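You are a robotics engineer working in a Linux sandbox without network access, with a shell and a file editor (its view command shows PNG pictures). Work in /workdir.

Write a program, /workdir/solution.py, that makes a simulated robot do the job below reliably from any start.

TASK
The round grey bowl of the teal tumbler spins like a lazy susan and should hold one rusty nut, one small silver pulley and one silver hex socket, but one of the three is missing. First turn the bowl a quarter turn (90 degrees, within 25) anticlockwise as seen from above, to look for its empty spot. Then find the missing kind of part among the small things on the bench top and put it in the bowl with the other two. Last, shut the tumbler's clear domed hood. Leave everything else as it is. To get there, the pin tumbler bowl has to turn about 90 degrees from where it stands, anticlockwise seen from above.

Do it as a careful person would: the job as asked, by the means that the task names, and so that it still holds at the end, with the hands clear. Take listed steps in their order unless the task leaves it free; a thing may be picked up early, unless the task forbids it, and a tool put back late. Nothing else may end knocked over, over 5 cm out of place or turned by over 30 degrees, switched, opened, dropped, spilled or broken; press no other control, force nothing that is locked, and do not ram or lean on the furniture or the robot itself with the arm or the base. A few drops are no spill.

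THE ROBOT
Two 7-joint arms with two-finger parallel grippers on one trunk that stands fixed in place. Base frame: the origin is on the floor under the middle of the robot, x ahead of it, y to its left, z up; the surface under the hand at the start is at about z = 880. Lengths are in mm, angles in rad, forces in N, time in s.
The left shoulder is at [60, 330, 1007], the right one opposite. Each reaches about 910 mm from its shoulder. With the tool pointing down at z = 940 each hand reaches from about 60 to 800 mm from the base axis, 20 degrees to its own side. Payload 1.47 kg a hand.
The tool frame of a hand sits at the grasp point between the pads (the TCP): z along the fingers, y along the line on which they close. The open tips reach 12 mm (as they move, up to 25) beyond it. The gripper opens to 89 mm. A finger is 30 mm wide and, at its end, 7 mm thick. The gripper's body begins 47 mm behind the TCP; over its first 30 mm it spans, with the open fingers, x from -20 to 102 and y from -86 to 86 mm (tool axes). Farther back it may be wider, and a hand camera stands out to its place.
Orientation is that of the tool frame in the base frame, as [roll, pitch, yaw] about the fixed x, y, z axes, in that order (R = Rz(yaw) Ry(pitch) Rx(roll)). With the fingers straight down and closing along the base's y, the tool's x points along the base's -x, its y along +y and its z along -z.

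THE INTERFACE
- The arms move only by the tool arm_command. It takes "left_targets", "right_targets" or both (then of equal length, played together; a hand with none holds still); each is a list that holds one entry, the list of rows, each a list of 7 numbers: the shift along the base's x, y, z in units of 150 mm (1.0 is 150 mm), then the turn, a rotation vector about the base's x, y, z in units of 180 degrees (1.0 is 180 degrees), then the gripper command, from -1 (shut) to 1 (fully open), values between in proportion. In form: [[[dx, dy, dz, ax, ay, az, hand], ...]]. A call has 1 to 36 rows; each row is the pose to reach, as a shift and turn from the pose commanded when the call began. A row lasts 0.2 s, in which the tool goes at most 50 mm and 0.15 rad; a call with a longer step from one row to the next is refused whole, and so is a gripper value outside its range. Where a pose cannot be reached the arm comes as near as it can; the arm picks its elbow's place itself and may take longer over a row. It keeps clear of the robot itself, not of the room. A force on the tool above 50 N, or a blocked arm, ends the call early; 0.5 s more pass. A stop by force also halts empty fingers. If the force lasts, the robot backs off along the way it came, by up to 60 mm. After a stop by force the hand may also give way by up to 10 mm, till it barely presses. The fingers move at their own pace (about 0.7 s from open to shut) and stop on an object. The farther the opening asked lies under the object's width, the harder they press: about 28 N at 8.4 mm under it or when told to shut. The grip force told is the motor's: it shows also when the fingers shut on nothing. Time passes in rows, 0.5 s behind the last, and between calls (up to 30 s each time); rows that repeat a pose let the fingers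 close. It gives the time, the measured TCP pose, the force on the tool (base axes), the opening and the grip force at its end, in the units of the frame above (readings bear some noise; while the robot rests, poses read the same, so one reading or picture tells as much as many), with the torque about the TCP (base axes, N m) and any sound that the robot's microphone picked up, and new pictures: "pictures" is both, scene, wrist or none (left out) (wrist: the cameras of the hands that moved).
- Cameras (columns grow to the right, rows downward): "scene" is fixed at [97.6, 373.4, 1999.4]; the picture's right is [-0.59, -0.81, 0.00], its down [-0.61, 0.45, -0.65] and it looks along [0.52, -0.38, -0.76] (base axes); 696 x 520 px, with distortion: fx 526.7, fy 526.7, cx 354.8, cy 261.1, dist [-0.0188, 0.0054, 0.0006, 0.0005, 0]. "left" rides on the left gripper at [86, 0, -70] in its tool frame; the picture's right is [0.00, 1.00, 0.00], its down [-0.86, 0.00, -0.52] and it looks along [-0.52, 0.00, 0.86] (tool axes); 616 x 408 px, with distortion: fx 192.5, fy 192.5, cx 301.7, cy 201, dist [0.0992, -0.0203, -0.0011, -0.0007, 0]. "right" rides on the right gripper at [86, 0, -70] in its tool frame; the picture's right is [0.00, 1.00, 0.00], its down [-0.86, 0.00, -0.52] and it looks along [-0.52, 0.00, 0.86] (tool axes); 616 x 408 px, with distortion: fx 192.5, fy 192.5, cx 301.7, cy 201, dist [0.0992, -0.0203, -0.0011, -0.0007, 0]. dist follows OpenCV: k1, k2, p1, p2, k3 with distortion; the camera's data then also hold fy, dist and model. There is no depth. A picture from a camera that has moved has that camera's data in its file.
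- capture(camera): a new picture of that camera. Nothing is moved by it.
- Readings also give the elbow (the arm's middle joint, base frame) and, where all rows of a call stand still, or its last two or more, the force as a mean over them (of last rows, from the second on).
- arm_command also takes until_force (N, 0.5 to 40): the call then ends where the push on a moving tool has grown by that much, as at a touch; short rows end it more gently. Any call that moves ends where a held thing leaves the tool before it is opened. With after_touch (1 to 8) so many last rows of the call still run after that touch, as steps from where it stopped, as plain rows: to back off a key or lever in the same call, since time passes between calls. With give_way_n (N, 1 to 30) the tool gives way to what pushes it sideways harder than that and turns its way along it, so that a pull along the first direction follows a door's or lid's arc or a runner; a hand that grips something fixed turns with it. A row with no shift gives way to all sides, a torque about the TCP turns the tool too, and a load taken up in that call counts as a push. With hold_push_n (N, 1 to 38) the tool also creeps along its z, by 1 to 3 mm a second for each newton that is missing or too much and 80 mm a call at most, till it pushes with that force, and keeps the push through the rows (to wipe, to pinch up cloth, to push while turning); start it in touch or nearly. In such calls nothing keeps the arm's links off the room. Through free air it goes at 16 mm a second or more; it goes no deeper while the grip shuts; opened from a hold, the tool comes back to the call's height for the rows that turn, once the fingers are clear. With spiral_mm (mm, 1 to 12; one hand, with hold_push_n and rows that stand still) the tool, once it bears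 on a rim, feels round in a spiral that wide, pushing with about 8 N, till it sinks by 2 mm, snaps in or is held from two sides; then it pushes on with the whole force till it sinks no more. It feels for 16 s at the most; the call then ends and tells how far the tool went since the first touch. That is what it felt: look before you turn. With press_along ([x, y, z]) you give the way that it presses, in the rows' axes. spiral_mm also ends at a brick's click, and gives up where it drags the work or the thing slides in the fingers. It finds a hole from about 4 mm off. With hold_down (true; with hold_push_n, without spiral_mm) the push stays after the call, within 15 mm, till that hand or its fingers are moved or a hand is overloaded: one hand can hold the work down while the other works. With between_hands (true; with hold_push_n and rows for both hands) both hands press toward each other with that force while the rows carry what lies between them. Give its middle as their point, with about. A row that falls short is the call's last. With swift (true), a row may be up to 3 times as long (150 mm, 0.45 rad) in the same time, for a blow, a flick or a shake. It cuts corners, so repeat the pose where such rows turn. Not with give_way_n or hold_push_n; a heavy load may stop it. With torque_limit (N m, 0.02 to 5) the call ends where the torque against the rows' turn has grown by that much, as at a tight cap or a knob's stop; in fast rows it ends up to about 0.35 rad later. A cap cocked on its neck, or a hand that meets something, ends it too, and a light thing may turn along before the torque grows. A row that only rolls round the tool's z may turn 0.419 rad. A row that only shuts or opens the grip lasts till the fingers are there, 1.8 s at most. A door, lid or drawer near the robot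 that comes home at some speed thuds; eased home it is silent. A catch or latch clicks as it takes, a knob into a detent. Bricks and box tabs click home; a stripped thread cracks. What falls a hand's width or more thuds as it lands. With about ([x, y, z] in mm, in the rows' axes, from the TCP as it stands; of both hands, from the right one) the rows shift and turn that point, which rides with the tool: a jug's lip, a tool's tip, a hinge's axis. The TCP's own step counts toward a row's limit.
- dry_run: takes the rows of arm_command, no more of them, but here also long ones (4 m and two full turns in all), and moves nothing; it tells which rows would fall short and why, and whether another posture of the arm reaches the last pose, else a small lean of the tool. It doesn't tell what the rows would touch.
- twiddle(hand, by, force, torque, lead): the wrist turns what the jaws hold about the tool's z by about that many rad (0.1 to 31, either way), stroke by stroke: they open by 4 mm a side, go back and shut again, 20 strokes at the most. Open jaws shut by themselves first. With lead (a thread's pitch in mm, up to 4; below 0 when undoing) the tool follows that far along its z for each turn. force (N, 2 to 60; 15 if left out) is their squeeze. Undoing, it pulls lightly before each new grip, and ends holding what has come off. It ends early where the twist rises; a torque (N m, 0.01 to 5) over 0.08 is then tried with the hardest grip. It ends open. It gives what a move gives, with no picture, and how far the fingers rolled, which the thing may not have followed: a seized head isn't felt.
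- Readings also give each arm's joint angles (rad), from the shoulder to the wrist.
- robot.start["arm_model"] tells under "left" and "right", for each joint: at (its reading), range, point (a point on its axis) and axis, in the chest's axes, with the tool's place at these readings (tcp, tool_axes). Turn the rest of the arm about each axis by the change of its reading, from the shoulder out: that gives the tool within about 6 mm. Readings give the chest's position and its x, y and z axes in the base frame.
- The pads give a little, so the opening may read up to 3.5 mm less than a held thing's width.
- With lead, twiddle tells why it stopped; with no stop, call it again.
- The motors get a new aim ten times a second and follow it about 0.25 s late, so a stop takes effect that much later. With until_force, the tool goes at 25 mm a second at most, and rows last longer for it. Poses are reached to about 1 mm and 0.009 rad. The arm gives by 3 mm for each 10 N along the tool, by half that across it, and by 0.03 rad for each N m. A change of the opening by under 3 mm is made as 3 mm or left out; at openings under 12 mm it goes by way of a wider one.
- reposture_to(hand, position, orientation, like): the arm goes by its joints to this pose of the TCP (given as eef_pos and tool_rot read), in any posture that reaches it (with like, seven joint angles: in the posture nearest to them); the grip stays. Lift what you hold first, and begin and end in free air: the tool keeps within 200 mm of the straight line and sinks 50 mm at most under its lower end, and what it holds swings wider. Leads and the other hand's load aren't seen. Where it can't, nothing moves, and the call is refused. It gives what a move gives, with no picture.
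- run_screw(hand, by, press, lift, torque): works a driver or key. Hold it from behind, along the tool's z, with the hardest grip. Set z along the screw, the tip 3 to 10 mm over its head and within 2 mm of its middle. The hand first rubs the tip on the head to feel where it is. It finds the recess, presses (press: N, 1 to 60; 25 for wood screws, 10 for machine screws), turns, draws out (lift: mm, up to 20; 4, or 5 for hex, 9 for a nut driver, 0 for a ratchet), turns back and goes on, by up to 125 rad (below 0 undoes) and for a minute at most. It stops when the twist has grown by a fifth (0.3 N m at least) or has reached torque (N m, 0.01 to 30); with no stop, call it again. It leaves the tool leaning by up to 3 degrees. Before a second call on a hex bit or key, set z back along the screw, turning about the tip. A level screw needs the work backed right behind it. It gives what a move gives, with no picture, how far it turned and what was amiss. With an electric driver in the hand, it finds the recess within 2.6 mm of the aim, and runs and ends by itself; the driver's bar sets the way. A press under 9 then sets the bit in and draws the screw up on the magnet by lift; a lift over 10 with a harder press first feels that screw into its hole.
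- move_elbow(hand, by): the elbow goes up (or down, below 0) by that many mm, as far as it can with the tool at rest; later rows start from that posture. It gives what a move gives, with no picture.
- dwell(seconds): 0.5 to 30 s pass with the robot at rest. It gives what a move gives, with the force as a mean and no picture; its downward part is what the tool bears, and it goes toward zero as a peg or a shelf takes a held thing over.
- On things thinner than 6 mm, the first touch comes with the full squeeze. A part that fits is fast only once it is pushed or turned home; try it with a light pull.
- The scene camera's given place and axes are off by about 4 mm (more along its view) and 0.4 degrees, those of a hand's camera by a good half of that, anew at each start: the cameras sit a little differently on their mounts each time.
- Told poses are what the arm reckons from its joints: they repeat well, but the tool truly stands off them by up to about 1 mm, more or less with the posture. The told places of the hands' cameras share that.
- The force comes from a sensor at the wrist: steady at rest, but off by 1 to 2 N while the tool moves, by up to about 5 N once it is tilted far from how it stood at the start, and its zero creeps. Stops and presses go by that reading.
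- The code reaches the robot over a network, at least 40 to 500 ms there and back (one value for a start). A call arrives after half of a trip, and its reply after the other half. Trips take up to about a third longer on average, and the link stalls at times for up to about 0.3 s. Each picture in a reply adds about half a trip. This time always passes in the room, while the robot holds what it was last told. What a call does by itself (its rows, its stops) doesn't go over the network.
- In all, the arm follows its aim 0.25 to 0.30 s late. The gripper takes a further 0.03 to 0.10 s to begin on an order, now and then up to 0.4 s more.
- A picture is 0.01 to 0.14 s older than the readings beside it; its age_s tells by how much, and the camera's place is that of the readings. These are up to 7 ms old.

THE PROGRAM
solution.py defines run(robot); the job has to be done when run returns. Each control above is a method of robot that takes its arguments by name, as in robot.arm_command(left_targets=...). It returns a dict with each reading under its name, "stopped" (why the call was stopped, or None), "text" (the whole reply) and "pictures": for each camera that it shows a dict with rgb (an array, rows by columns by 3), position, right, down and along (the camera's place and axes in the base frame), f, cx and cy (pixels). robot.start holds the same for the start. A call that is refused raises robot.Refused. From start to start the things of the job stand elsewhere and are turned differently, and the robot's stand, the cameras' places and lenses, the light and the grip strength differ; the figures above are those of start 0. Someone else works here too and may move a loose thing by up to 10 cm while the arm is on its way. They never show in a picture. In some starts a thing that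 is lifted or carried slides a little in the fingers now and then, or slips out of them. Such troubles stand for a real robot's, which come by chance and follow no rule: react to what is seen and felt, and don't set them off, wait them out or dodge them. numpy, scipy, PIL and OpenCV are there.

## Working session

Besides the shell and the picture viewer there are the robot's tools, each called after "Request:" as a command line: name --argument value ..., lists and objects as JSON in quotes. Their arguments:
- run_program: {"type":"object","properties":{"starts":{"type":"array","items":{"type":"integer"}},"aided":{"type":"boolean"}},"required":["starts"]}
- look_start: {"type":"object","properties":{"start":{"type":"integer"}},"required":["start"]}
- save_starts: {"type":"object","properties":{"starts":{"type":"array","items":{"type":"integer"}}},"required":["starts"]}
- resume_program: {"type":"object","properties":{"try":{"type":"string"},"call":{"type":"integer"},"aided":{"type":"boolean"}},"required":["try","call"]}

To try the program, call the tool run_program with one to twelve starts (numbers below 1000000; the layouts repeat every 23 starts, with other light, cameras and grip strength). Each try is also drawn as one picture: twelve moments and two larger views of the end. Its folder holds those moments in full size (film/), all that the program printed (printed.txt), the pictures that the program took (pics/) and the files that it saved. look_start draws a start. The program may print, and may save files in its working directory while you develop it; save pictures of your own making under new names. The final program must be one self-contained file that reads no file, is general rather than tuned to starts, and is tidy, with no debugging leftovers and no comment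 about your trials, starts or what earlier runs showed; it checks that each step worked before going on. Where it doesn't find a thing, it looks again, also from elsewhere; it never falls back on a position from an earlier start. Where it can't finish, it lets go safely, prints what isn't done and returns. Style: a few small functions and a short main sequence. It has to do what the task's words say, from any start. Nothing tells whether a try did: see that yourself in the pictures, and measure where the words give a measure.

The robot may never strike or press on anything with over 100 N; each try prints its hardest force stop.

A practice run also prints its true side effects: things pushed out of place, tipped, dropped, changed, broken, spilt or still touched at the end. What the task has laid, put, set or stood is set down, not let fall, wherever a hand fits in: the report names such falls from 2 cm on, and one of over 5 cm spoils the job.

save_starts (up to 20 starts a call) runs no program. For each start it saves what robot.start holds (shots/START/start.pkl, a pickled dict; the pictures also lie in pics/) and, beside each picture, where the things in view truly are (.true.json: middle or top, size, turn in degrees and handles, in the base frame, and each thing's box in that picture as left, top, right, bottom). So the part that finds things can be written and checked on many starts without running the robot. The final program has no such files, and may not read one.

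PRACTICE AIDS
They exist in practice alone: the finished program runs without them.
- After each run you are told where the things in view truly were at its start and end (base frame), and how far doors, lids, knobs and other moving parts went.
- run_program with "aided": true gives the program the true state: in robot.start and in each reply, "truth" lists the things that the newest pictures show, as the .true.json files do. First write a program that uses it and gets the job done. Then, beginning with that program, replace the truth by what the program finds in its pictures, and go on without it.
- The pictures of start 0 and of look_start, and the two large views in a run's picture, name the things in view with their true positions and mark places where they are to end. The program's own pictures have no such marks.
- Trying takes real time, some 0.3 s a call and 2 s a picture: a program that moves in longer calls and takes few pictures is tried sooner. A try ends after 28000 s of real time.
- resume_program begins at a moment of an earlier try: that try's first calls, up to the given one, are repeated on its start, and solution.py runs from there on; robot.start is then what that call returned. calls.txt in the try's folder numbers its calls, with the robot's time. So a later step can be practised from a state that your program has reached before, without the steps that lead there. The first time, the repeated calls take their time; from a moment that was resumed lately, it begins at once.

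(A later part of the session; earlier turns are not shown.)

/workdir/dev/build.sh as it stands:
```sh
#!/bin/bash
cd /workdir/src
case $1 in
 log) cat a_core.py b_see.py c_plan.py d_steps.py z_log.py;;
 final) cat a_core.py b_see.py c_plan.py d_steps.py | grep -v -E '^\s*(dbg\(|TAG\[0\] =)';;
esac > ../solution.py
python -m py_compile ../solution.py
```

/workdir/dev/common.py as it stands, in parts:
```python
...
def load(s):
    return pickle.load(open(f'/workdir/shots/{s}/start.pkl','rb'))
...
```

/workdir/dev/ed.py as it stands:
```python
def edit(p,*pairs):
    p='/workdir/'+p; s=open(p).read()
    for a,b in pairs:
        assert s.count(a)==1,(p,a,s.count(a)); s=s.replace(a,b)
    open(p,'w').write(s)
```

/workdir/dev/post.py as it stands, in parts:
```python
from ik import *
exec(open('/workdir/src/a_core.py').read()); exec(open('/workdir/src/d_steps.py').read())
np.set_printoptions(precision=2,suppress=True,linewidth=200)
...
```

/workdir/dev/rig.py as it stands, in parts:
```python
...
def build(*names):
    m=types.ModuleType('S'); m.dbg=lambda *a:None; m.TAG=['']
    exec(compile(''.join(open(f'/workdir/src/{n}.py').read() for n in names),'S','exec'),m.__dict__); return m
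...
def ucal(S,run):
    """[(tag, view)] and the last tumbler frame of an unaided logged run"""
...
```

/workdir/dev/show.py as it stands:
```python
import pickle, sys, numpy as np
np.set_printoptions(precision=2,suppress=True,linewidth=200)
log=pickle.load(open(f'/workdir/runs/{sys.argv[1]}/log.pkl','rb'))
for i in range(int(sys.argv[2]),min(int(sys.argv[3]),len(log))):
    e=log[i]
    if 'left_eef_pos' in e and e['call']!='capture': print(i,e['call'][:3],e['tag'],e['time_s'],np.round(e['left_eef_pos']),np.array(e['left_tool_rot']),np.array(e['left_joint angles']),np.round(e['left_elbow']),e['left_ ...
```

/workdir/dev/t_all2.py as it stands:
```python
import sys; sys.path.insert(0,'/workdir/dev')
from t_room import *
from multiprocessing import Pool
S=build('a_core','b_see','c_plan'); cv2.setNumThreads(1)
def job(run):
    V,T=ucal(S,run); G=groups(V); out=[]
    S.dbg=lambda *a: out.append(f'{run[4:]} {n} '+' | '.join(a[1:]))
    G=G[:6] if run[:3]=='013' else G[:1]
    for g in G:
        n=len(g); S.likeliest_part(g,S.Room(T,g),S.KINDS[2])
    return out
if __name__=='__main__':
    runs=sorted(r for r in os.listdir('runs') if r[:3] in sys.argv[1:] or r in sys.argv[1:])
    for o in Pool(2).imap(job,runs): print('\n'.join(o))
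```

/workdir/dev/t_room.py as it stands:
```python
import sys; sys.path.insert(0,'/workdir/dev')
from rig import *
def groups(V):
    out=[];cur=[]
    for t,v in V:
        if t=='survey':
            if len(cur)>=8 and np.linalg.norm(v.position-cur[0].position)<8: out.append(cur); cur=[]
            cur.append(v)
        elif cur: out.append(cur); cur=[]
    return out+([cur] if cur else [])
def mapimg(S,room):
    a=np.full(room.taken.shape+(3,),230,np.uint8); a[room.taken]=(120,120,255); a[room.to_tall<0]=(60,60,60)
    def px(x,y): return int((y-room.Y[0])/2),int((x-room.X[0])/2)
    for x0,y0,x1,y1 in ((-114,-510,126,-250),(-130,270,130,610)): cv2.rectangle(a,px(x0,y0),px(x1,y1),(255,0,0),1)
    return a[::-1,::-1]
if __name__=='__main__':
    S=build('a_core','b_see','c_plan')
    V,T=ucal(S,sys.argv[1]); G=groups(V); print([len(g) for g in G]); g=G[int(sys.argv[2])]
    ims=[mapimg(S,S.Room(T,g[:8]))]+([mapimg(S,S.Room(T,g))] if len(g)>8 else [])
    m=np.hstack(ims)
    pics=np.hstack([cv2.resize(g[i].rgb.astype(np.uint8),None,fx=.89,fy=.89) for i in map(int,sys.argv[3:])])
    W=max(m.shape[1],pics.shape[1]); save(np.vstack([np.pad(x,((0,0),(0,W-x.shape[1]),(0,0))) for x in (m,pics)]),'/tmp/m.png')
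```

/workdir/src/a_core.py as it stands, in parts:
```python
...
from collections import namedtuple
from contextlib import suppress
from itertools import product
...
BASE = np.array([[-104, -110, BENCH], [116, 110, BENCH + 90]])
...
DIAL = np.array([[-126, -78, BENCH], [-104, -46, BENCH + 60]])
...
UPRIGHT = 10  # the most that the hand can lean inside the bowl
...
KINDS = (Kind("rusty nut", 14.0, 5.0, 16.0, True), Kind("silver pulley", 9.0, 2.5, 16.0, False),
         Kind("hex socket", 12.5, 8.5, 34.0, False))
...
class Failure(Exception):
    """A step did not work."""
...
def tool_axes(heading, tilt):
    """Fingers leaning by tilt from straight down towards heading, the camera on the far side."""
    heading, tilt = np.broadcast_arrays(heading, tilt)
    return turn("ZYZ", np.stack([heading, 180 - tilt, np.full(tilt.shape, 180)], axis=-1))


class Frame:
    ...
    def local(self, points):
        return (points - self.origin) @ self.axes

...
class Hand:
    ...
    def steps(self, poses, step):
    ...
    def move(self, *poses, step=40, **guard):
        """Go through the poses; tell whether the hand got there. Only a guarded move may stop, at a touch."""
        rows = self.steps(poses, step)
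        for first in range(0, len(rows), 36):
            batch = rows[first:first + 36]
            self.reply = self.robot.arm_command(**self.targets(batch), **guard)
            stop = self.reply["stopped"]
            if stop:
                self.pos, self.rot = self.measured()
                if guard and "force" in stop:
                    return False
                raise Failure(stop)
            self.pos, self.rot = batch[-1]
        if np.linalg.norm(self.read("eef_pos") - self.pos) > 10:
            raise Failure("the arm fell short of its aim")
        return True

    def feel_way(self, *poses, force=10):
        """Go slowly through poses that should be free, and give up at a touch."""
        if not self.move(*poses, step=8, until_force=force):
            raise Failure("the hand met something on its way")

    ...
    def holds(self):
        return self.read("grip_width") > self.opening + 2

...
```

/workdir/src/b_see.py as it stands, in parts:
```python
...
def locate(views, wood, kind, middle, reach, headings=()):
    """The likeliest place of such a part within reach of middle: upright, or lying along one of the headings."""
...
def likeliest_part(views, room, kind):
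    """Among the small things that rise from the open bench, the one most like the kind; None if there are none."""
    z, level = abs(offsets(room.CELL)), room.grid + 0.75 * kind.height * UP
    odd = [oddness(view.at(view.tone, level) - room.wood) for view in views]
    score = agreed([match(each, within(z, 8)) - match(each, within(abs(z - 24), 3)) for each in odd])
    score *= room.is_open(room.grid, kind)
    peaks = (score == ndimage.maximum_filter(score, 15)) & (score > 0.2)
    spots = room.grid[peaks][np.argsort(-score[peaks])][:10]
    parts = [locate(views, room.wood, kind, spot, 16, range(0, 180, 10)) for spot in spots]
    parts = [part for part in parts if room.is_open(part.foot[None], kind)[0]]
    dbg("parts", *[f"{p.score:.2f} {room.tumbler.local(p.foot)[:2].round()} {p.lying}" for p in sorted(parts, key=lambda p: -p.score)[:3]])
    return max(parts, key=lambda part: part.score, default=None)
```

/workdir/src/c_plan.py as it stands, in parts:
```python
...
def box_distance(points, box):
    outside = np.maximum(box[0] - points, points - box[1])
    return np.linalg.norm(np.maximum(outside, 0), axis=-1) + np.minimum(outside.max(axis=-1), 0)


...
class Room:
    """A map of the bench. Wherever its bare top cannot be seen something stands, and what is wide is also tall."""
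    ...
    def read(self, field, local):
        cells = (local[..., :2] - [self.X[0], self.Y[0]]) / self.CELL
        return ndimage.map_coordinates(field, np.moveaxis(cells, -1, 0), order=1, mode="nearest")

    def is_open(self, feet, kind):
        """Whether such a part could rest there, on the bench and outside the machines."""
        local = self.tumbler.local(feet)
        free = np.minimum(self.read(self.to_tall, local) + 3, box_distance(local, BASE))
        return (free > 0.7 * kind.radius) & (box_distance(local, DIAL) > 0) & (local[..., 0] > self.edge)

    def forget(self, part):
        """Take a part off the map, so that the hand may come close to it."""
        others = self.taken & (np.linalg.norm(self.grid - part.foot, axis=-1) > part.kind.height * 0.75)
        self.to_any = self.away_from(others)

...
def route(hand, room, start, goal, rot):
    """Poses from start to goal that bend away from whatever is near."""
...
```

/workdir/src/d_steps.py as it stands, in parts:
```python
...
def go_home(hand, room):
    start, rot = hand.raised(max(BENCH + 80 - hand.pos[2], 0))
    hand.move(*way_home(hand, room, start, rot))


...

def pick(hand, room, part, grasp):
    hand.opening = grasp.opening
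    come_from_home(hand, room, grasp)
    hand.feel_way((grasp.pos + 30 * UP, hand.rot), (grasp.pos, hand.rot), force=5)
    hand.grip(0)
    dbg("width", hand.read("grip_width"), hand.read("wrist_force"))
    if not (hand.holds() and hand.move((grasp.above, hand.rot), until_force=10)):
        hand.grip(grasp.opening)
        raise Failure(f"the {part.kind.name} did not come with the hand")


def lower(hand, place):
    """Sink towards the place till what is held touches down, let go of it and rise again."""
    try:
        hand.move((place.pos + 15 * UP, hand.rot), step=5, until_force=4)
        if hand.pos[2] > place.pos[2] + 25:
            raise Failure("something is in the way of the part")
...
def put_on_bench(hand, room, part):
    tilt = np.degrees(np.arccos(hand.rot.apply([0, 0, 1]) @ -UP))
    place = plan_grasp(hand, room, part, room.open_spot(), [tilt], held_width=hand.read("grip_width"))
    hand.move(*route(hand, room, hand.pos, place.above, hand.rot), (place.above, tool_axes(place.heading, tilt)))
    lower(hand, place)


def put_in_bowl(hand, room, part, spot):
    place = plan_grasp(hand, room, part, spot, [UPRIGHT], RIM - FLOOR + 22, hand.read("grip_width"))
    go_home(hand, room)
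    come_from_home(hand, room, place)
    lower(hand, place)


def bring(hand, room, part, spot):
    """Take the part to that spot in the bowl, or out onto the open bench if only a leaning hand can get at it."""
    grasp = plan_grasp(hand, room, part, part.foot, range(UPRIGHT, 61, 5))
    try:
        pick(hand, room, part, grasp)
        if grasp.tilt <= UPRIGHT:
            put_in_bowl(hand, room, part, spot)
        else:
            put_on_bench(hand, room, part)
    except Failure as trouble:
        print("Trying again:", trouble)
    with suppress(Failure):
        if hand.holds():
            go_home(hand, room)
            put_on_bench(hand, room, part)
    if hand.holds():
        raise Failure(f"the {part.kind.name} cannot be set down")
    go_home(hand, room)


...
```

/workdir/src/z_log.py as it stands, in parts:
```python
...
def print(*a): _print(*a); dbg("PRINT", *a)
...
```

```bash
cd /workdir; grep -E "plan|touched|bowl \[" runs/012_start135/notes.txt | cut -c1-150; python dev/show.py 012_start135 100 150 | cut -c1-170 | grep -v survey; python - <<'E'
import pickle
log=pickle.load(open('/workdir/runs/016_start112/log.pkl','rb'))
print([ {k:v for k,v in e.items() if k not in('state','truth')} for e in log if e['call']=='dry_run'][-7])
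E
```

```text
bowl [715.8  80.3] 0.2 0.89 [ -0. -27.] 0.84 [-28.   0.] 0.15 [-47.  17.]
bowl [715.3  80. ] 0.2 0.91 [ 19. -18.] 0.79 [-19. -21.] 0.09 [-23. -47.]
bowl [716.  80.] 0.2 0.93 [27. -0.] 0.85 [  1. -30.] 0.10 [-50.  15.]
plan [  67. -184.  917.] (-8.0, 45.0, 31.0, 4.0)
plan [-222.  -80.  917.] (-20.0, 45.0, 48.9, 13.0)
touched down at [ 0.7 -0.3  0.5] [ 0.  -0.1  0.4] 24.9
bowl [715.5  80. ] 0.3 0.92 [27. -0.] 0.83 [  2. -30.] 0.11 [-50.  14.]
plan [-212.  -82.  916.] (-32.0, 10.0, 49.0, 13.0)
plan [ -23.   10. 1012.] (-22.0, 10.0, 43.3, 9.6)
touched down at [-0.2  0.1  0.2] [-0.7 -0.2  0.9] 25.3
bowl [715.8  80.3] 0.2 0.92 [26. -0.] 0.83 [  1. -30.] 0.46 [-21.  11.]
100 rep bowl 163.3 [ 455.   78. 1319.] [-3.13 -1.31  0.  ] [ 0.42 -0.58  0.28  2.13 -1.01  0.71  1.24] [ -54.  366. 1280.] 0.0 [0.2, 1.0, 0.9] 
134 arm other 205.2 [504.  -3. 966.] [ 3.14 -0.17 -0.56] [ 0.97  0.17 -0.35  1.9   0.06  0.91  0.05] [ 130.  259. 1288.] 49.2 [-0.4, 0.0, 0.5] 
135 arm other 208.0 [504.  -3. 916.] [ 3.14 -0.17 -0.56] [ 1.04  0.24 -0.41  1.97  0.12  0.78  0.01] [ 137.  242. 1281.] 49.2 [-0.3, 0.1, 0.4] 
136 arm other 209.6 [504.  -3. 916.] [ 3.14 -0.17 -0.56] [ 1.04  0.23 -0.41  1.97  0.12  0.78  0.01] [ 137.  242. 1281.] 25.3 [-0.3, -0.1, 0.4] 
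137 arm other 212.2 [504.  -3. 966.] [ 3.14 -0.17 -0.56] [ 1.04  0.17 -0.41  1.9   0.07  0.91  0.04] [ 128.  256. 1287.] 25.3 [-0.1, -0.3, -0.2] 
138 arm other 214.6 [ 516.   79. 1100.] [ 3.14 -0.17 -0.56] [ 0.95  0.   -0.45  1.71  0.01  1.26 -0.06] [ 106.  305. 1300.] 25.3 [0.0, -0.3, -0.7] 
139 arm other 217.1 [ 672.   90. 1098.] [ 3.14 -0.17 -0.39] [ 0.64  0.62 -0.5   0.9   0.31  1.5  -0.14] [ 243.  227. 1218.] 25.3 [-0.3, 0.5, -0.2] 
140 arm other 220.8 [ 692.   90. 1026.] [ 3.14 -0.17 -0.39] [ 0.65  0.65 -0.48  1.07  0.32  1.31 -0.17] [ 245.  221. 1213.] 25.3 [-0.5, -0.1, 0.0] 
141 arm other 223.5 [ 692.   90. 1012.] [ 3.14 -0.17 -0.39] [ 0.66  0.64 -0.48  1.13  0.32  1.26 -0.17] [ 243.  220. 1214.] 25.3 [-0.7, -0.2, 0.9] stopped in row 10 (left
142 arm other 225.0 [ 692.   90. 1012.] [ 3.14 -0.17 -0.39] [ 0.66  0.64 -0.48  1.13  0.32  1.26 -0.17] [ 243.  220. 1214.] 38.8 [-0.4, 0.0, 0.4] 
143 arm other 227.8 [ 672.   89. 1097.] [ 3.14 -0.17 -0.39] [ 0.62  0.62 -0.47  0.9   0.29  1.5  -0.13] [ 243.  229. 1219.] 38.8 [-0.4, -0.2, 0.3] 
144 arm other 230.2 [ 516.   78. 1100.] [ 3.14 -0.17 -0.39] [ 0.94  0.   -0.43  1.71 -0.02  1.26  0.13] [ 106.  304. 1300.] 38.8 [-0.6, -0.1, 0.1] 
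145 arm bowl 232.5 [ 516.   78. 1180.] [ 3.14 -1.05  0.01] [ 0.78 -0.37 -0.09  2.2  -1.1   0.7   1.34] [  22.  374. 1299.] 88.7 [0.1, 0.0, 0.2] 
146 dwe bowl 233.7 [ 516.   78. 1180.] [ 3.14 -1.05  0.01] [ 0.78 -0.37 -0.09  2.2  -1.09  0.7   1.34] [  22.  374. 1299.] 88.7 [0.1, 0.3, 0.2] 
148 arm bowl 235.2 [ 596.   79. 1112.] [ 3.14 -0.78  0.01] [ 0.78 -0.07 -0.25  1.99 -0.69  0.62  0.99] [  92.  317. 1303.] 88.7 [-0.3, 0.7, 0.9] 
149 dwe bowl 236.3 [ 596.   79. 1110.] [ 3.14 -0.79  0.01] [ 0.78 -0.07 -0.25  2.   -0.7   0.62  0.99] [  91.  317. 1303.] 88.7 [-0.1, 0.1, 0.4] 
{'stopped': None, 'left hand would fall short': 'row 3 (row 3: the arm is stretched; short by 8.0 mm and 0.0 rad; another posture of the arm reaches the last pose)', 'call': 'dry_run', 'tag': 'bowl', 'opts': {}, 'pictures': {}}
```

```bash
cd /workdir; cat dev/slips.py; python dev/slips.py 2>&1 | cut -c1-170 | tail -40
```

```text
import sys,glob,pickle,numpy as np
np.set_printoptions(precision=0,suppress=True,linewidth=200)
for f in sorted(sum([glob.glob(f'/workdir/runs/{a}*/log.pkl') for a in sys.argv[1:]],[])):
    log=[e for e in pickle.load(open(f,'rb')) if 'left_eef_pos' in e]
    t0=None
    for a,e in zip(log,log[1:]):
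        w=e['left_grip_width']
        if t0 is None and 20<w<38 and e['left_grasp_force']>10: t0=e['time_s']; F=e['left_grasp_force']; p0=np.array(e['left_eef_pos'])
        elif t0 is not None and 'left the tool' in (e['stopped'] or ''):
            print(f.split('/')[3],'SLIP after %.1f'%(e['time_s']-t0),'F',F,p0,np.array(a['left_eef_pos']),np.array(e['left_eef_pos']),'w',w); t0=None
        elif t0 is not None and e['left_grasp_force']<10:
            print(f.split('/')[3],'ok %.1f'%(e['time_s']-t0),'F',F); t0=None
```

```bash
cd /workdir; python dev/slips.py 009 010 011 012 013 014 2>&1 | cut -c1-170 | grep -c ok;  python dev/slips.py 009 010 011 012 013 014 2>&1 | cut -c1-170 | grep SLIP
```

```text
83
009_start45 SLIP after 4.7 F 28.3 [442. -99. 917.] [442. -99. 966.] [ 455.  -25. 1043.] w 0.0
012_start107 SLIP after 4.1 F 27.8 [530. -57. 914.] [530. -58. 964.] [427.  17. 964.] w 0.0
012_start108 SLIP after 4.1 F 28.0 [398.  43. 916.] [398.  43. 966.] [ 411.  124. 1090.] w 0.0
012_start115 SLIP after 1.7 F 27.9 [390. -41. 916.] [390. -41. 916.] [390. -42. 967.] w 0.0
012_start115 SLIP after 4.1 F 27.7 [361. -57. 910.] [361. -56. 961.] [ 395.   61. 1048.] w 0.0
012_start115 SLIP after 4.6 F 27.8 [408.  56. 910.] [408.  57. 961.] [ 412.   99. 1040.] w 0.0
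012_start115 SLIP after 1.6 F 28.2 [466. 109. 915.] [466. 109. 915.] [465. 110. 964.] w 0.0
013_start31 SLIP after 2.1 F 27.8 [ 516. -259.  910.] [ 516. -259.  910.] [ 517. -259.  959.] w 0.0
013_start31 SLIP after 4.7 F 27.9 [ 512. -333.  909.] [ 512. -333.  958.] [ 471. -218.  958.] w 0.0
013_start31 SLIP after 1.3 F 28.0 [ 464. -265.  910.] [ 464. -265.  910.] [ 464. -265.  947.] w 0.0
013_start31 SLIP after 1.6 F 28.3 [452. -56. 910.] [452. -56. 910.] [452. -56. 957.] w 0.0
013_start31 SLIP after 4.3 F 27.9 [462. -53. 910.] [463. -52. 961.] [ 465.   30. 1100.] w 0.0
```

```bash
cd /workdir; cp -r src old/src_ctx5a; time python dev/t_all2.py 011 012 013 014 > /tmp/before.txt 2>&1; cat > /tmp/e.py <<'E'
import sys; sys.path.insert(0,'/workdir/dev')
from ed import edit
edit('src/b_see.py',
('''    parts = [locate(views, room.wood, kind, spot, 16, range(0, 180, 10)) for spot in spots]
''','''    sights = [(spot, [view for view in views if room.shows(view, spot)]) for spot in spots]
    parts = [locate(clear, room.wood, kind, spot, 16, range(0, 180, 10)) for spot, clear in sights if len(clear) > 2]
'''))
edit('src/c_plan.py',
('''    def forget(self, part):''','''    def shows(self, view, spot):
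        """Whether the view has a clear line of sight to the spot, past the tall things."""
        line = self.tumbler.local(np.linspace(spot, view.position, 30))
        return self.read(self.to_tall, line[line[:, 2] < self.HANDLES]).min() > -12

    def forget(self, part):'''))
E
python /tmp/e.py;  time python dev/t_all2.py 011 012 013 014 > /tmp/after.txt 2>&1; diff /tmp/before.txt /tmp/after.txt | cut -c1-150; wc -l /tmp/before.txt
```

```text
38 /tmp/before.txt
real	2m29.253s
user	4m46.736s
sys	0m6.060s

real	2m22.991s
user	4m32.186s
sys	0m5.153s
```

```bash
cd /workdir; cat /tmp/after.txt | cut -c1-140; grep -n "shows" src/*.py; grep -E "^parts|TRUE|CASE" runs/014_start27/notes.txt | cut -c1-130
```

```text
start100 8 0.90 [-291. -329.] None | 0.46 [-95. 259.] 0 | 0.43 [-132.  345.] 80
start112 8 0.61 [  80. -185.] None | 0.46 [-93. 258.] 0 | 0.41 [-130.  346.] 80
start104 8 0.87 [-108. -200.] None | 0.45 [-93. 260.] 0 | 0.41 [-130.  348.] 80
start107 8 0.93 [ -70. -189.] None | 0.93 [ -70. -189.] None | 0.48 [-95. 258.] 0
start108 8 0.95 [-108. -183.] None | 0.95 [-108. -183.] None | 0.95 [-108. -183.] None
start111 8 0.95 [-276. -371.] None | 0.47 [-130.  346.] 80 | 0.47 [-91. 255.] 0
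start114 8 0.92 [ -88. -210.] None | 0.44 [-101.  262.] 170 | 0.33 [-114.  167.] 80
start115 8 0.89 [ -31. -157.] None | 0.47 [-104.  261.] 160 | 0.47 [-104.  262.] 160
start120 8 0.96 [  -2. -166.] None | 0.45 [-93. 256.] 0 | 0.44 [-130.  344.] 80
start135 8 0.57 [  78. -186.] None | 0.50 [-95. 258.] 0 | 0.46 [-130.  346.] 80
start24 8 0.87 [-295. -153.] None | 0.48 [-94. 259.] 0 | 0.44 [-102.  264.] 170
start24 8 0.98 [-254. -216.] None | 0.43 [-133.  329.] 80 | 0.37 [-114.  167.] 80
start24 8 0.79 [-159.  197.] 0 | 0.44 [-133.  330.] 80 | 0.36 [-114.  168.] 80
start24 8 0.84 [-149.  -58.] 90 | 0.48 [-89. 260.] 0 | 0.43 [-133.  330.] 80
start24 8 0.68 [-126.   80.] 0 | 0.43 [-133.  330.] 80 | 0.37 [-114.  167.] 80
start24 8 0.69 [-126.   80.] 0 | 0.49 [-94. 260.] 0 | 0.46 [-100.  262.] 170
start25 8 0.95 [-231. -176.] None | 0.48 [-89. 259.] 0 | 0.46 [-101.  263.] 170
start25 8 0.77 [-275. -475.] 140 | 0.46 [-92. 259.] 0 | 0.43 [-132.  328.] 80
start25 8 0.84 [-210.  -86.] 0 | 0.45 [-91. 259.] 0 | 0.42 [-132.  328.] 80
start25 8 0.81 [-150.  192.] 0 | 0.43 [-101.  263.] 170 | 0.42 [-131.  329.] 80
start25 16 0.58 [-299.  167.] 0 | 0.49 [-129.  467.] 80 | 0.40 [-209.  800.] 100
start25 16 0.56 [-300.  167.] 0 | 0.50 [-129.  467.] 80 | 0.41 [-211.  797.] 90
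start31 8 0.92 [-291. -330.] None | 0.45 [-95. 258.] 0 | 0.42 [-130.  346.] 80
start31 8 0.65 [-135. -289.] 90 | 0.48 [-94. 259.] 0 | 0.46 [-130.  348.] 80
start31 8 0.71 [-134. -363.] 20 | 0.46 [-97. 259.] 0 | 0.43 [-130.  346.] 80
start31 8 0.78 [-189. -295.] 0 | 0.47 [-92. 259.] 0 | 0.43 [-130.  346.] 80
start31 8 0.78 [-184. -294.] 0 | 0.45 [-97. 258.] 0 | 0.42 [-130.  346.] 80
start31 8 0.77 [-211.  -86.] 10 | 0.48 [-91. 257.] 0 | 0.43 [-130.  346.] 80
start34 8 0.94 [-206.  -53.] None | 0.47 [-103.  261.] 170 | 0.45 [-106.  262.] 170
start34 8 0.47 [-93. 258.] 0 | 0.38 [-152.  279.] None | 0.33 [-84. 136.] 90
start34 8 0.48 [-93. 258.] 0 | 0.38 [-152.  279.] None | 0.33 [-116.  167.] 80
start34 8 0.46 [-104.  260.] 170 | 0.45 [-106.  262.] 170 | 0.39 [-152.  279.] None
start34 8 0.47 [-97. 259.] 0 | 0.39 [-152.  279.] None | 0.33 [-79. 133.] 80
start34 8 0.46 [-93. 258.] 0 | 0.44 [-106.  260.] 170 | 0.38 [-152.  279.] None
start25 9 0.95 [-231. -176.] None | 0.49 [-94. 259.] 0 | 0.46 [-103.  263.] 170
start27 9 0.88 [-284. -221.] None | 0.49 [-100.  258.] 170 | 0.46 [-130.  345.] 80
start32 9 0.94 [-163. -368.] None | 0.51 [-93. 259.] 0 | 0.42 [-132.  328.] 80
start43 9 0.79 [  80. -185.] None | 0.45 [-132.  345.] 90 | 0.44 [-90. 254.] 0
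src/b_see.py:121:    """Whether the bowl's floor shows a patch of a part's size that it did not show before."""
src/b_see.py:252:    sights = [(spot, [view for view in views if room.shows(view, spot)]) for spot in spots]
src/c_plan.py:63:    def shows(self, view, spot):
src/d_steps.py:176:    """Bring the kind that the bowl lacks, as often as it takes till the bowl shows it."""
parts 0.88 [-284. -221.] None 0.49 [-100.  258.] 170 0.46 [-130.  345.] 80
TRUE [-286.5 -220.2  897. ] None -138.0
CASE ((-305, -252.43216925732406), 0, True, None)
parts 0.55 [-309. -250.] 0 0.48 [-93. 257.] 0 0.46 [-130.  345.] 80
parts 0.60 [-86. 257.] 90 0.55 [-309. -250.] 0 0.53 [-129.  337.] 80
TRUE [-314.5 -251.2  893. ] None -92.0
parts 0.55 [-309. -250.] 0 0.51 [-99. 258.] 170 0.46 [-130.  345.] 80
parts 0.60 [-86. 251.] 90 0.55 [-309. -250.] 0 0.52 [-129.  337.] 80
TRUE [-314.5 -251.2  893. ] None -92.0
parts 0.54 [-309. -250.] 0 0.49 [-92. 258.] 0 0.46 [-130.  345.] 80
parts 0.60 [-86. 257.] 90 0.55 [-309. -250.] 0 0.52 [-129.  337.] 80
TRUE [-314.5 -251.2  893. ] None -92.0
parts 0.53 [-309. -250.] 0 0.50 [-100.  258.] 170 0.46 [-131.  345.] 80
parts 0.60 [-86. 257.] 90 0.54 [-309. -250.] 0 0.51 [-130.  468.] 80
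TRUE [-314.5 -251.2  893. ] None -92.0
parts 0.54 [-309. -250.] 0 0.49 [-99. 258.] 170 0.46 [-131.  345.] 80
parts 0.61 [-86. 256.] 90 0.55 [-309. -250.] 0 0.51 [-130.  467.] 80
TRUE [-314.5 -251.2  893. ] None -92.0
parts 0.53 [-309. -250.] 0 0.49 [-100.  257.] 170 0.46 [-130.  345.] 80
parts 0.61 [-86. 250.] 90 0.54 [-309. -249.] 0 0.53 [-130.  467.] 80
TRUE [-314.5 -251.2  893. ] None -92.0
parts 0.55 [-309. -250.] 0 0.50 [-95. 257.] 0 0.46 [-108.  170.] None
TRUE [-314.5 -251.2  893. ] None -92.0
CASE ((-260, -470), -45, True, None)
parts 0.78 [-261. -467.] 140 0.49 [-94. 257.] 0 0.46 [-130.  345.] 80
TRUE [-263.5 -466.2  892. ] None -135.0
parts 0.76 [-212.  -82.] 160 0.48 [-100.  258.] 170 0.46 [-130.  346.] 80
TRUE [-213.5  -82.2  893. ] None -111.0
CASE ((-247, -12), 0, False, None)
parts 0.81 [-246.  -11.] 0 0.49 [-99. 258.] 170 0.46 [-130.  345.] 80
TRUE [-247.5  -10.2  893. ] None -90.0
CASE ((-190, 600), 60, True, None)
```

```bash
cd /workdir; cat > dev/t_far.py <<'E'
import sys; sys.path.insert(0,'/workdir/dev')
from t_room import *
from multiprocessing import Pool
S=build('a_core','b_see','c_plan'); cv2.setNumThreads(1)
def job(a):
    run,ks=a
    V,T=ucal(S,run); G=groups(V); out=[]
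    S.dbg=lambda *a: out.append(f'{run[4:]} {k} {n} '+' | '.join(a[1:]))
    for k in ks:
        if k<len(G):
            g=G[k]; n=len(g); S.likeliest_part(g,S.Room(T,g),S.KINDS[2])
    return out
if __name__=='__main__':
    for o in Pool(2).imap(job,[('014_start27',[1,2,6]),('014_start25',[1,2,3]),('014_start43',[1,2,3]),('013_start25',[4,5])]): print('\n'.join(o))
E
time python dev/t_far.py; for r in 014_start25 014_start43; do grep -E "^parts|TRUE|CASE|PRINT" runs/$r/notes.txt | cut -c1-130; done
```

```text
start27 1 17 0.55 [-309. -250.] 0 | 0.52 [-129.  337.] 80 | 0.52 [-130.  467.] 80
start27 2 17 0.55 [-309. -250.] 0 | 0.52 [-129.  337.] 80 | 0.52 [-130.  467.] 80
start27 6 17 0.54 [-309. -249.] 0 | 0.53 [-130.  467.] 80 | 0.52 [-129.  337.] 80
start25 1 9 0.79 [-162.  185.] 0 | 0.49 [-101.  261.] 170 | 0.43 [-132.  328.] 80
start25 2 9 0.72 [-210.  -83.] 150 | 0.50 [-102.  261.] 170 | 0.50 [-102.  261.] 170
start25 3 9 0.79 [-243.  -12.] 0 | 0.49 [-101.  261.] 170 | 0.47 [-103.  262.] 170
start43 1 9 0.95 [-211.  -88.] None | 0.46 [-93. 254.] 0 | 0.45 [-131.  345.] 80
start43 2 9 0.97 [-235. -155.] None | 0.46 [-131.  345.] 80 | 0.41 [-81. 135.] 80
start43 3 17 0.76 [-179.  583.] 60 | 0.49 [-130.  335.] 80 | 0.40 [-212.  797.] 100
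start25 4 16 0.58 [-299.  167.] 0 | 0.49 [-129.  467.] 80 | 0.40 [-209.  800.] 100
start25 5 16 0.56 [-300.  167.] 0 | 0.50 [-129.  467.] 80 | 0.41 [-211.  797.] 90
parts 0.95 [-231. -176.] None 0.49 [-94. 259.] 0 0.46 [-103.  263.] 170
TRUE [-233.3 -176.   897. ] None 10.0
CASE ((-150, 190), 0, True, None)
parts 0.79 [-162.  185.] 0 0.49 [-101.  261.] 170 0.43 [-132.  328.] 80
TRUE [-159.2  183.8  893. ] None 91.0
CASE ((-230, 380), 90, True, -130)
PRINT Again: stopped in row 31 (left hand): the force on the tool passed 
parts 0.72 [-210.  -83.] 150 0.50 [-102.  261.] 170 0.50 [-102.  261.] 170
TRUE [-209.   -86.1  893. ] None 60.0
CASE ((-247, -12), 0, False, None)
parts 0.79 [-243.  -12.] 0 0.49 [-101.  260.] 170 0.47 [-103.  262.] 170
TRUE [-244.8  -15.   893. ] None 90.0
CASE ((-170, 90), 0, True, None)
parts 0.85 [-165.   93.] 90 0.50 [-101.  261.] 170 0.50 [-101.  261.] 170
TRUE [-167.5   89.8  893. ] None 180.0
parts 0.79 [  80. -185.] None 0.45 [-131.  345.] 90 0.44 [-90. 254.] 0
TRUE [  79.  -183.3  897. ] None -153.0
parts 0.94 [-211.  -87.] None 0.46 [-93. 254.] 0 0.45 [-131.  345.] 80
TRUE [-212.3  -86.1  897. ] None -165.0
PRINT Again: the hex socket did not come with the hand
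parts 0.97 [-235. -155.] None 0.46 [-130.  345.] 80 0.40 [-81. 135.] 80
TRUE [-236.1 -153.2  897. ] None -168.0
CASE ((-190, 600), 60, True, None)
parts 0.46 [-131.  345.] 80 0.46 [-93. 254.] 0 0.39 [-81. 135.] 80
parts 0.76 [-178.  583.] 60 0.55 [-87. 249.] 90 0.48 [-130.  335.] 80
TRUE [-182.2  585.   892. ] None 150.0
parts 0.77 [-214.  -94.] 90 0.47 [-98. 257.] 0 0.45 [-131.  345.] 80
TRUE [-216.2  -87.1  892. ] None -175.0
CASE ((-215, 0), -90, True, -104)
parts 0.74 [-128.    4.] 90 0.46 [-94. 255.] 0 0.45 [-128.  346.] 80
TRUE [-127.5    6.1  892. ] None 180.0
parts 0.79 [-208.  -92.] 90 0.47 [-102.  257.] 170 0.46 [-130.  345.] 80
TRUE [-210.3  -86.1  892. ] None -178.0
CASE ((-215, -370), -90, True, -114)
PRINT Again: the arm fell short of its aim
PRINT CRASH ^^^^^^^^
real	1m16.740s
user	2m9.830s
sys	0m2.109s
```

```bash
cd /workdir; cat > /tmp/e.py <<'E'
import sys; sys.path.insert(0,'/workdir/dev')
from ed import edit
edit('src/b_see.py',
('score *= room.is_open(room.grid, kind)','score *= room.openness(room.grid, kind) > 0'),
('''    parts = [part for part in parts if room.is_open(part.foot[None], kind)[0]]
''','''    parts = [part._replace(score=part.score * room.openness(part.foot[None], kind)[0]) for part in parts]
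'''))
edit('src/c_plan.py',
('''    def is_open(self, feet, kind):
        """Whether such a part could rest there, on the bench and outside the machines."""
        local = self.tumbler.local(feet)
        free = np.minimum(self.read(self.to_tall, local) + 3, box_distance(local, BASE))
        return (free > 0.7 * kind.radius) & (box_distance(local, DIAL) > 0) & (local[..., 0] > self.edge)
''','''    def openness(self, feet, kind):
        """0 where such a part cannot rest, 1 on the open bench; less beside a machine, whose knobs may mimic it."""
        local = self.tumbler.local(feet)
        outside = (box_distance(local, BASE) > 0.7 * kind.radius) & (box_distance(local, DIAL) > 0)
        apart = np.interp(self.read(self.to_tall, local) / kind.radius, [0.4, 0.5, 2], [0, 0.75, 1])
        return apart * (outside & (local[..., 0] > self.edge))
'''))
edit('src/a_core.py',
('from contextlib import suppress','from contextlib import contextmanager, suppress'),
('''        if np.linalg.norm(self.read("eef_pos") - self.pos) > 10:''','''        if guard and np.linalg.norm(self.read("eef_pos") - self.pos) > 10:'''),
('''"""Go through the poses; tell whether the hand got there. Only a guarded move may stop, at a touch."""''',
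 '''"""Go through the poses. A guarded move tells whether it got to its end, or else stopped at a touch."""'''),
('''        """Go slowly through poses that should be free, and give up at a touch."""
        if not self.move(*poses, step=8, until_force=force):
            raise''','''        """Go slowly through poses that should be free; at a touch, come back the same way and give up."""
        way = [(self.pos, self.rot), *self.steps(poses, 8)]
        if not self.move(*way[1:], until_force=force):
            passed = np.argmin([np.linalg.norm(pos - self.pos) for pos, _ in way])
            self.move(*way[:max(passed, 1)][::-1])
            raise'''))
edit('src/d_steps.py',
('''    hand.move(*route(hand, room, hand.pos, place.above, hand.rot), (place.above, tool_axes(place.heading, tilt)))
''','''    hand.feel_way(*route(hand, room, hand.pos, place.above, hand.rot), (place.above, tool_axes(place.heading, tilt)))
'''),
('''    try:
        pick(hand, room, part, grasp)
        if grasp.tilt <= UPRIGHT:
            put_in_bowl(hand, room, part, spot)
        else:
            put_on_bench(hand, room, part)
    except Failure as trouble:
        print("Trying again:", trouble)
    with suppress(Failure):
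        if hand.holds():
            go_home(hand, room)
            put_on_bench(hand, room, part)
    if hand.holds():
        raise Failure(f"the {part.kind.name} cannot be set down")
    go_home(hand, room)
''','''    with attempt(hand, room):
        pick(hand, room, part, grasp)
        if grasp.tilt <= UPRIGHT:
            put_in_bowl(hand, room, part, spot)
        else:
            put_on_bench(hand, room, part)
    if hand.holds():
        with attempt(hand, room):
            put_on_bench(hand, room, part)
    if hand.holds():
        raise Failure(f"the {part.kind.name} cannot be set down")
'''),
('''def bring(hand''','''@contextmanager
def attempt(hand, room):
    """Steps that can be tried again if they go wrong; the hand goes home after them either way."""
    try:
        yield
    except Failure as trouble:
        print("Trying again:", trouble)
    go_home(hand, room)


def bring(hand'''))
E
python /tmp/e.py; python dev/t_far.py; python dev/t_all2.py 011 012 013 014 > /tmp/after.txt 2>&1; cut -c1-120 /tmp/after.txt
```

```text
start27 1 17 0.55 [-309. -250.] 0 | 0.46 [-87. 261.] 90 | 0.45 [-108.  171.] None
start27 2 17 0.55 [-309. -250.] 0 | 0.49 [-99. 258.] 170 | 0.46 [-108.  170.] None
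start27 6 17 0.54 [-309. -249.] 0 | 0.49 [-99. 257.] 170 | 0.47 [-107.  170.] None
start25 1 9 0.79 [-162.  185.] 0 | 0.44 [-101.  261.] 170 | 0.35 [-81. 139.] 80
start25 2 9 0.72 [-210.  -83.] 150 | 0.46 [-102.  261.] 170 | 0.46 [-102.  261.] 170
start25 3 9 0.79 [-243.  -12.] 0 | 0.46 [-101.  261.] 170 | 0.44 [-103.  262.] 170
start43 1 9 0.95 [-211.  -88.] None | 0.46 [-93. 254.] 0 | 0.39 [-78. 134.] 80
start43 2 9 0.97 [-235. -155.] None | 0.41 [-81. 135.] 80 | 0.36 [-131.  345.] 80
start43 3 17 0.76 [-179.  583.] 60 | 0.40 [-212.  797.] 100 | 0.39 [-130.  335.] 80
start25 4 16 0.58 [-299.  167.] 0 | 0.40 [-209.  800.] 100 | 0.39 [-129.  467.] 80
start25 5 16 0.56 [-300.  167.] 0 | 0.41 [-211.  797.] 90 | 0.39 [-129.  467.] 80
start100 8 0.90 [-291. -329.] None | 0.41 [-95. 259.] 0 | 0.37 [-107.  171.] None
start112 8 0.61 [  80. -185.] None | 0.40 [-93. 258.] 0 | 0.34 [-114.  166.] 80
start104 8 0.87 [-108. -200.] None | 0.41 [-93. 260.] 0 | 0.38 [-114.  168.] 80
start107 8 0.93 [ -70. -189.] None | 0.93 [ -70. -189.] None | 0.40 [-95. 258.] 0
start108 8 0.95 [-108. -183.] None | 0.95 [-108. -183.] None | 0.95 [-108. -183.] None
start111 8 0.95 [-276. -371.] None | 0.46 [-91. 255.] 0 | 0.36 [-130.  346.] 80
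start114 8 0.92 [ -88. -210.] None | 0.39 [-101.  262.] 170 | 0.33 [-114.  167.] 80
start115 8 0.89 [ -31. -157.] None | 0.45 [-104.  261.] 160 | 0.44 [-104.  262.] 160
start120 8 0.96 [  -2. -166.] None | 0.45 [-93. 256.] 0 | 0.34 [-115.  165.] 80
start135 8 0.57 [  78. -186.] None | 0.49 [-95. 258.] 0 | 0.39 [-108.  170.] None
start24 8 0.87 [-295. -153.] None | 0.47 [-94. 259.] 0 | 0.40 [-102.  264.] 170
start24 8 0.98 [-254. -216.] None | 0.37 [-114.  167.] 80 | 0.34 [-133.  329.] 80
start24 8 0.79 [-159.  197.] 0 | 0.36 [-114.  168.] 80 | 0.34 [-133.  330.] 80
start24 8 0.84 [-149.  -58.] 90 | 0.46 [-89. 260.] 0 | 0.36 [-114.  167.] 80
start24 8 0.68 [-126.   80.] 0 | 0.37 [-114.  167.] 80 | 0.34 [-133.  330.] 80
start24 8 0.69 [-126.   80.] 0 | 0.46 [-94. 260.] 0 | 0.41 [-100.  262.] 170
start25 8 0.95 [-231. -176.] None | 0.46 [-89. 259.] 0 | 0.42 [-101.  263.] 170
start25 8 0.77 [-275. -475.] 140 | 0.37 [-92. 259.] 0 | 0.35 [-114.  167.] 80
start25 8 0.84 [-210.  -86.] 0 | 0.37 [-91. 259.] 0 | 0.34 [-114.  167.] 80
start25 8 0.81 [-150.  192.] 0 | 0.40 [-101.  263.] 170 | 0.33 [-114.  167.] 80
start25 16 0.58 [-299.  167.] 0 | 0.40 [-209.  800.] 100 | 0.39 [-129.  467.] 80
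start25 16 0.56 [-300.  167.] 0 | 0.41 [-211.  797.] 90 | 0.39 [-129.  467.] 80
start31 8 0.92 [-291. -330.] None | 0.45 [-95. 258.] 0 | 0.36 [-114.  167.] 80
start31 8 0.62 [-135. -289.] 90 | 0.47 [-94. 259.] 0 | 0.36 [-114.  167.] 80
start31 8 0.63 [-134. -363.] 20 | 0.45 [-97. 259.] 0 | 0.36 [-115.  167.] 80
start31 8 0.78 [-189. -295.] 0 | 0.46 [-92. 259.] 0 | 0.36 [-115.  167.] 80
start31 8 0.78 [-184. -294.] 0 | 0.43 [-97. 258.] 0 | 0.36 [-114.  167.] 80
start31 8 0.77 [-211.  -86.] 10 | 0.48 [-91. 257.] 0 | 0.35 [-114.  167.] 80
start34 8 0.94 [-206.  -53.] None | 0.43 [-103.  261.] 170 | 0.41 [-106.  262.] 170
start34 8 0.44 [-93. 258.] 0 | 0.33 [-84. 136.] 90 | 0.33 [-116.  167.] 80
start34 8 0.46 [-93. 258.] 0 | 0.33 [-116.  167.] 80 | 0.32 [-81. 134.] 80
start34 8 0.43 [-104.  260.] 170 | 0.41 [-106.  262.] 170 | 0.35 [-83. 135.] 80
start34 8 0.45 [-97. 259.] 0 | 0.34 [-152.  279.] None | 0.33 [-79. 133.] 80
start34 8 0.43 [-93. 258.] 0 | 0.40 [-106.  260.] 170 | 0.34 [-83. 137.] 90
start25 9 0.95 [-231. -176.] None | 0.48 [-94. 259.] 0 | 0.42 [-103.  263.] 170
start27 9 0.88 [-284. -221.] None | 0.43 [-107.  170.] None | 0.40 [-100.  258.] 170
start32 9 0.94 [-163. -368.] None | 0.46 [-93. 259.] 0 | 0.41 [-111.  169.] 80
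start43 9 0.79 [  80. -185.] None | 0.44 [-90. 254.] 0 | 0.39 [-81. 135.] 80
```

```bash
cd /workdir; bash dev/build.sh final; wc solution.py; awk 'length>120{print FILENAME": "FNR": "length}' solution.py; grep -n -i -E "dbg|TAG|trial|start[0-9]|run[0-9]" solution.py; python -m pyflakes solution.py 2>&1 | head; bash dev/build.sh log
```

```text
  874  5222 41521 solution.py
79:        trials = lattice(start, reach, count)
80:        start = trials[np.argmax(score(trials))]
python3.13: No module named pyflakes
```

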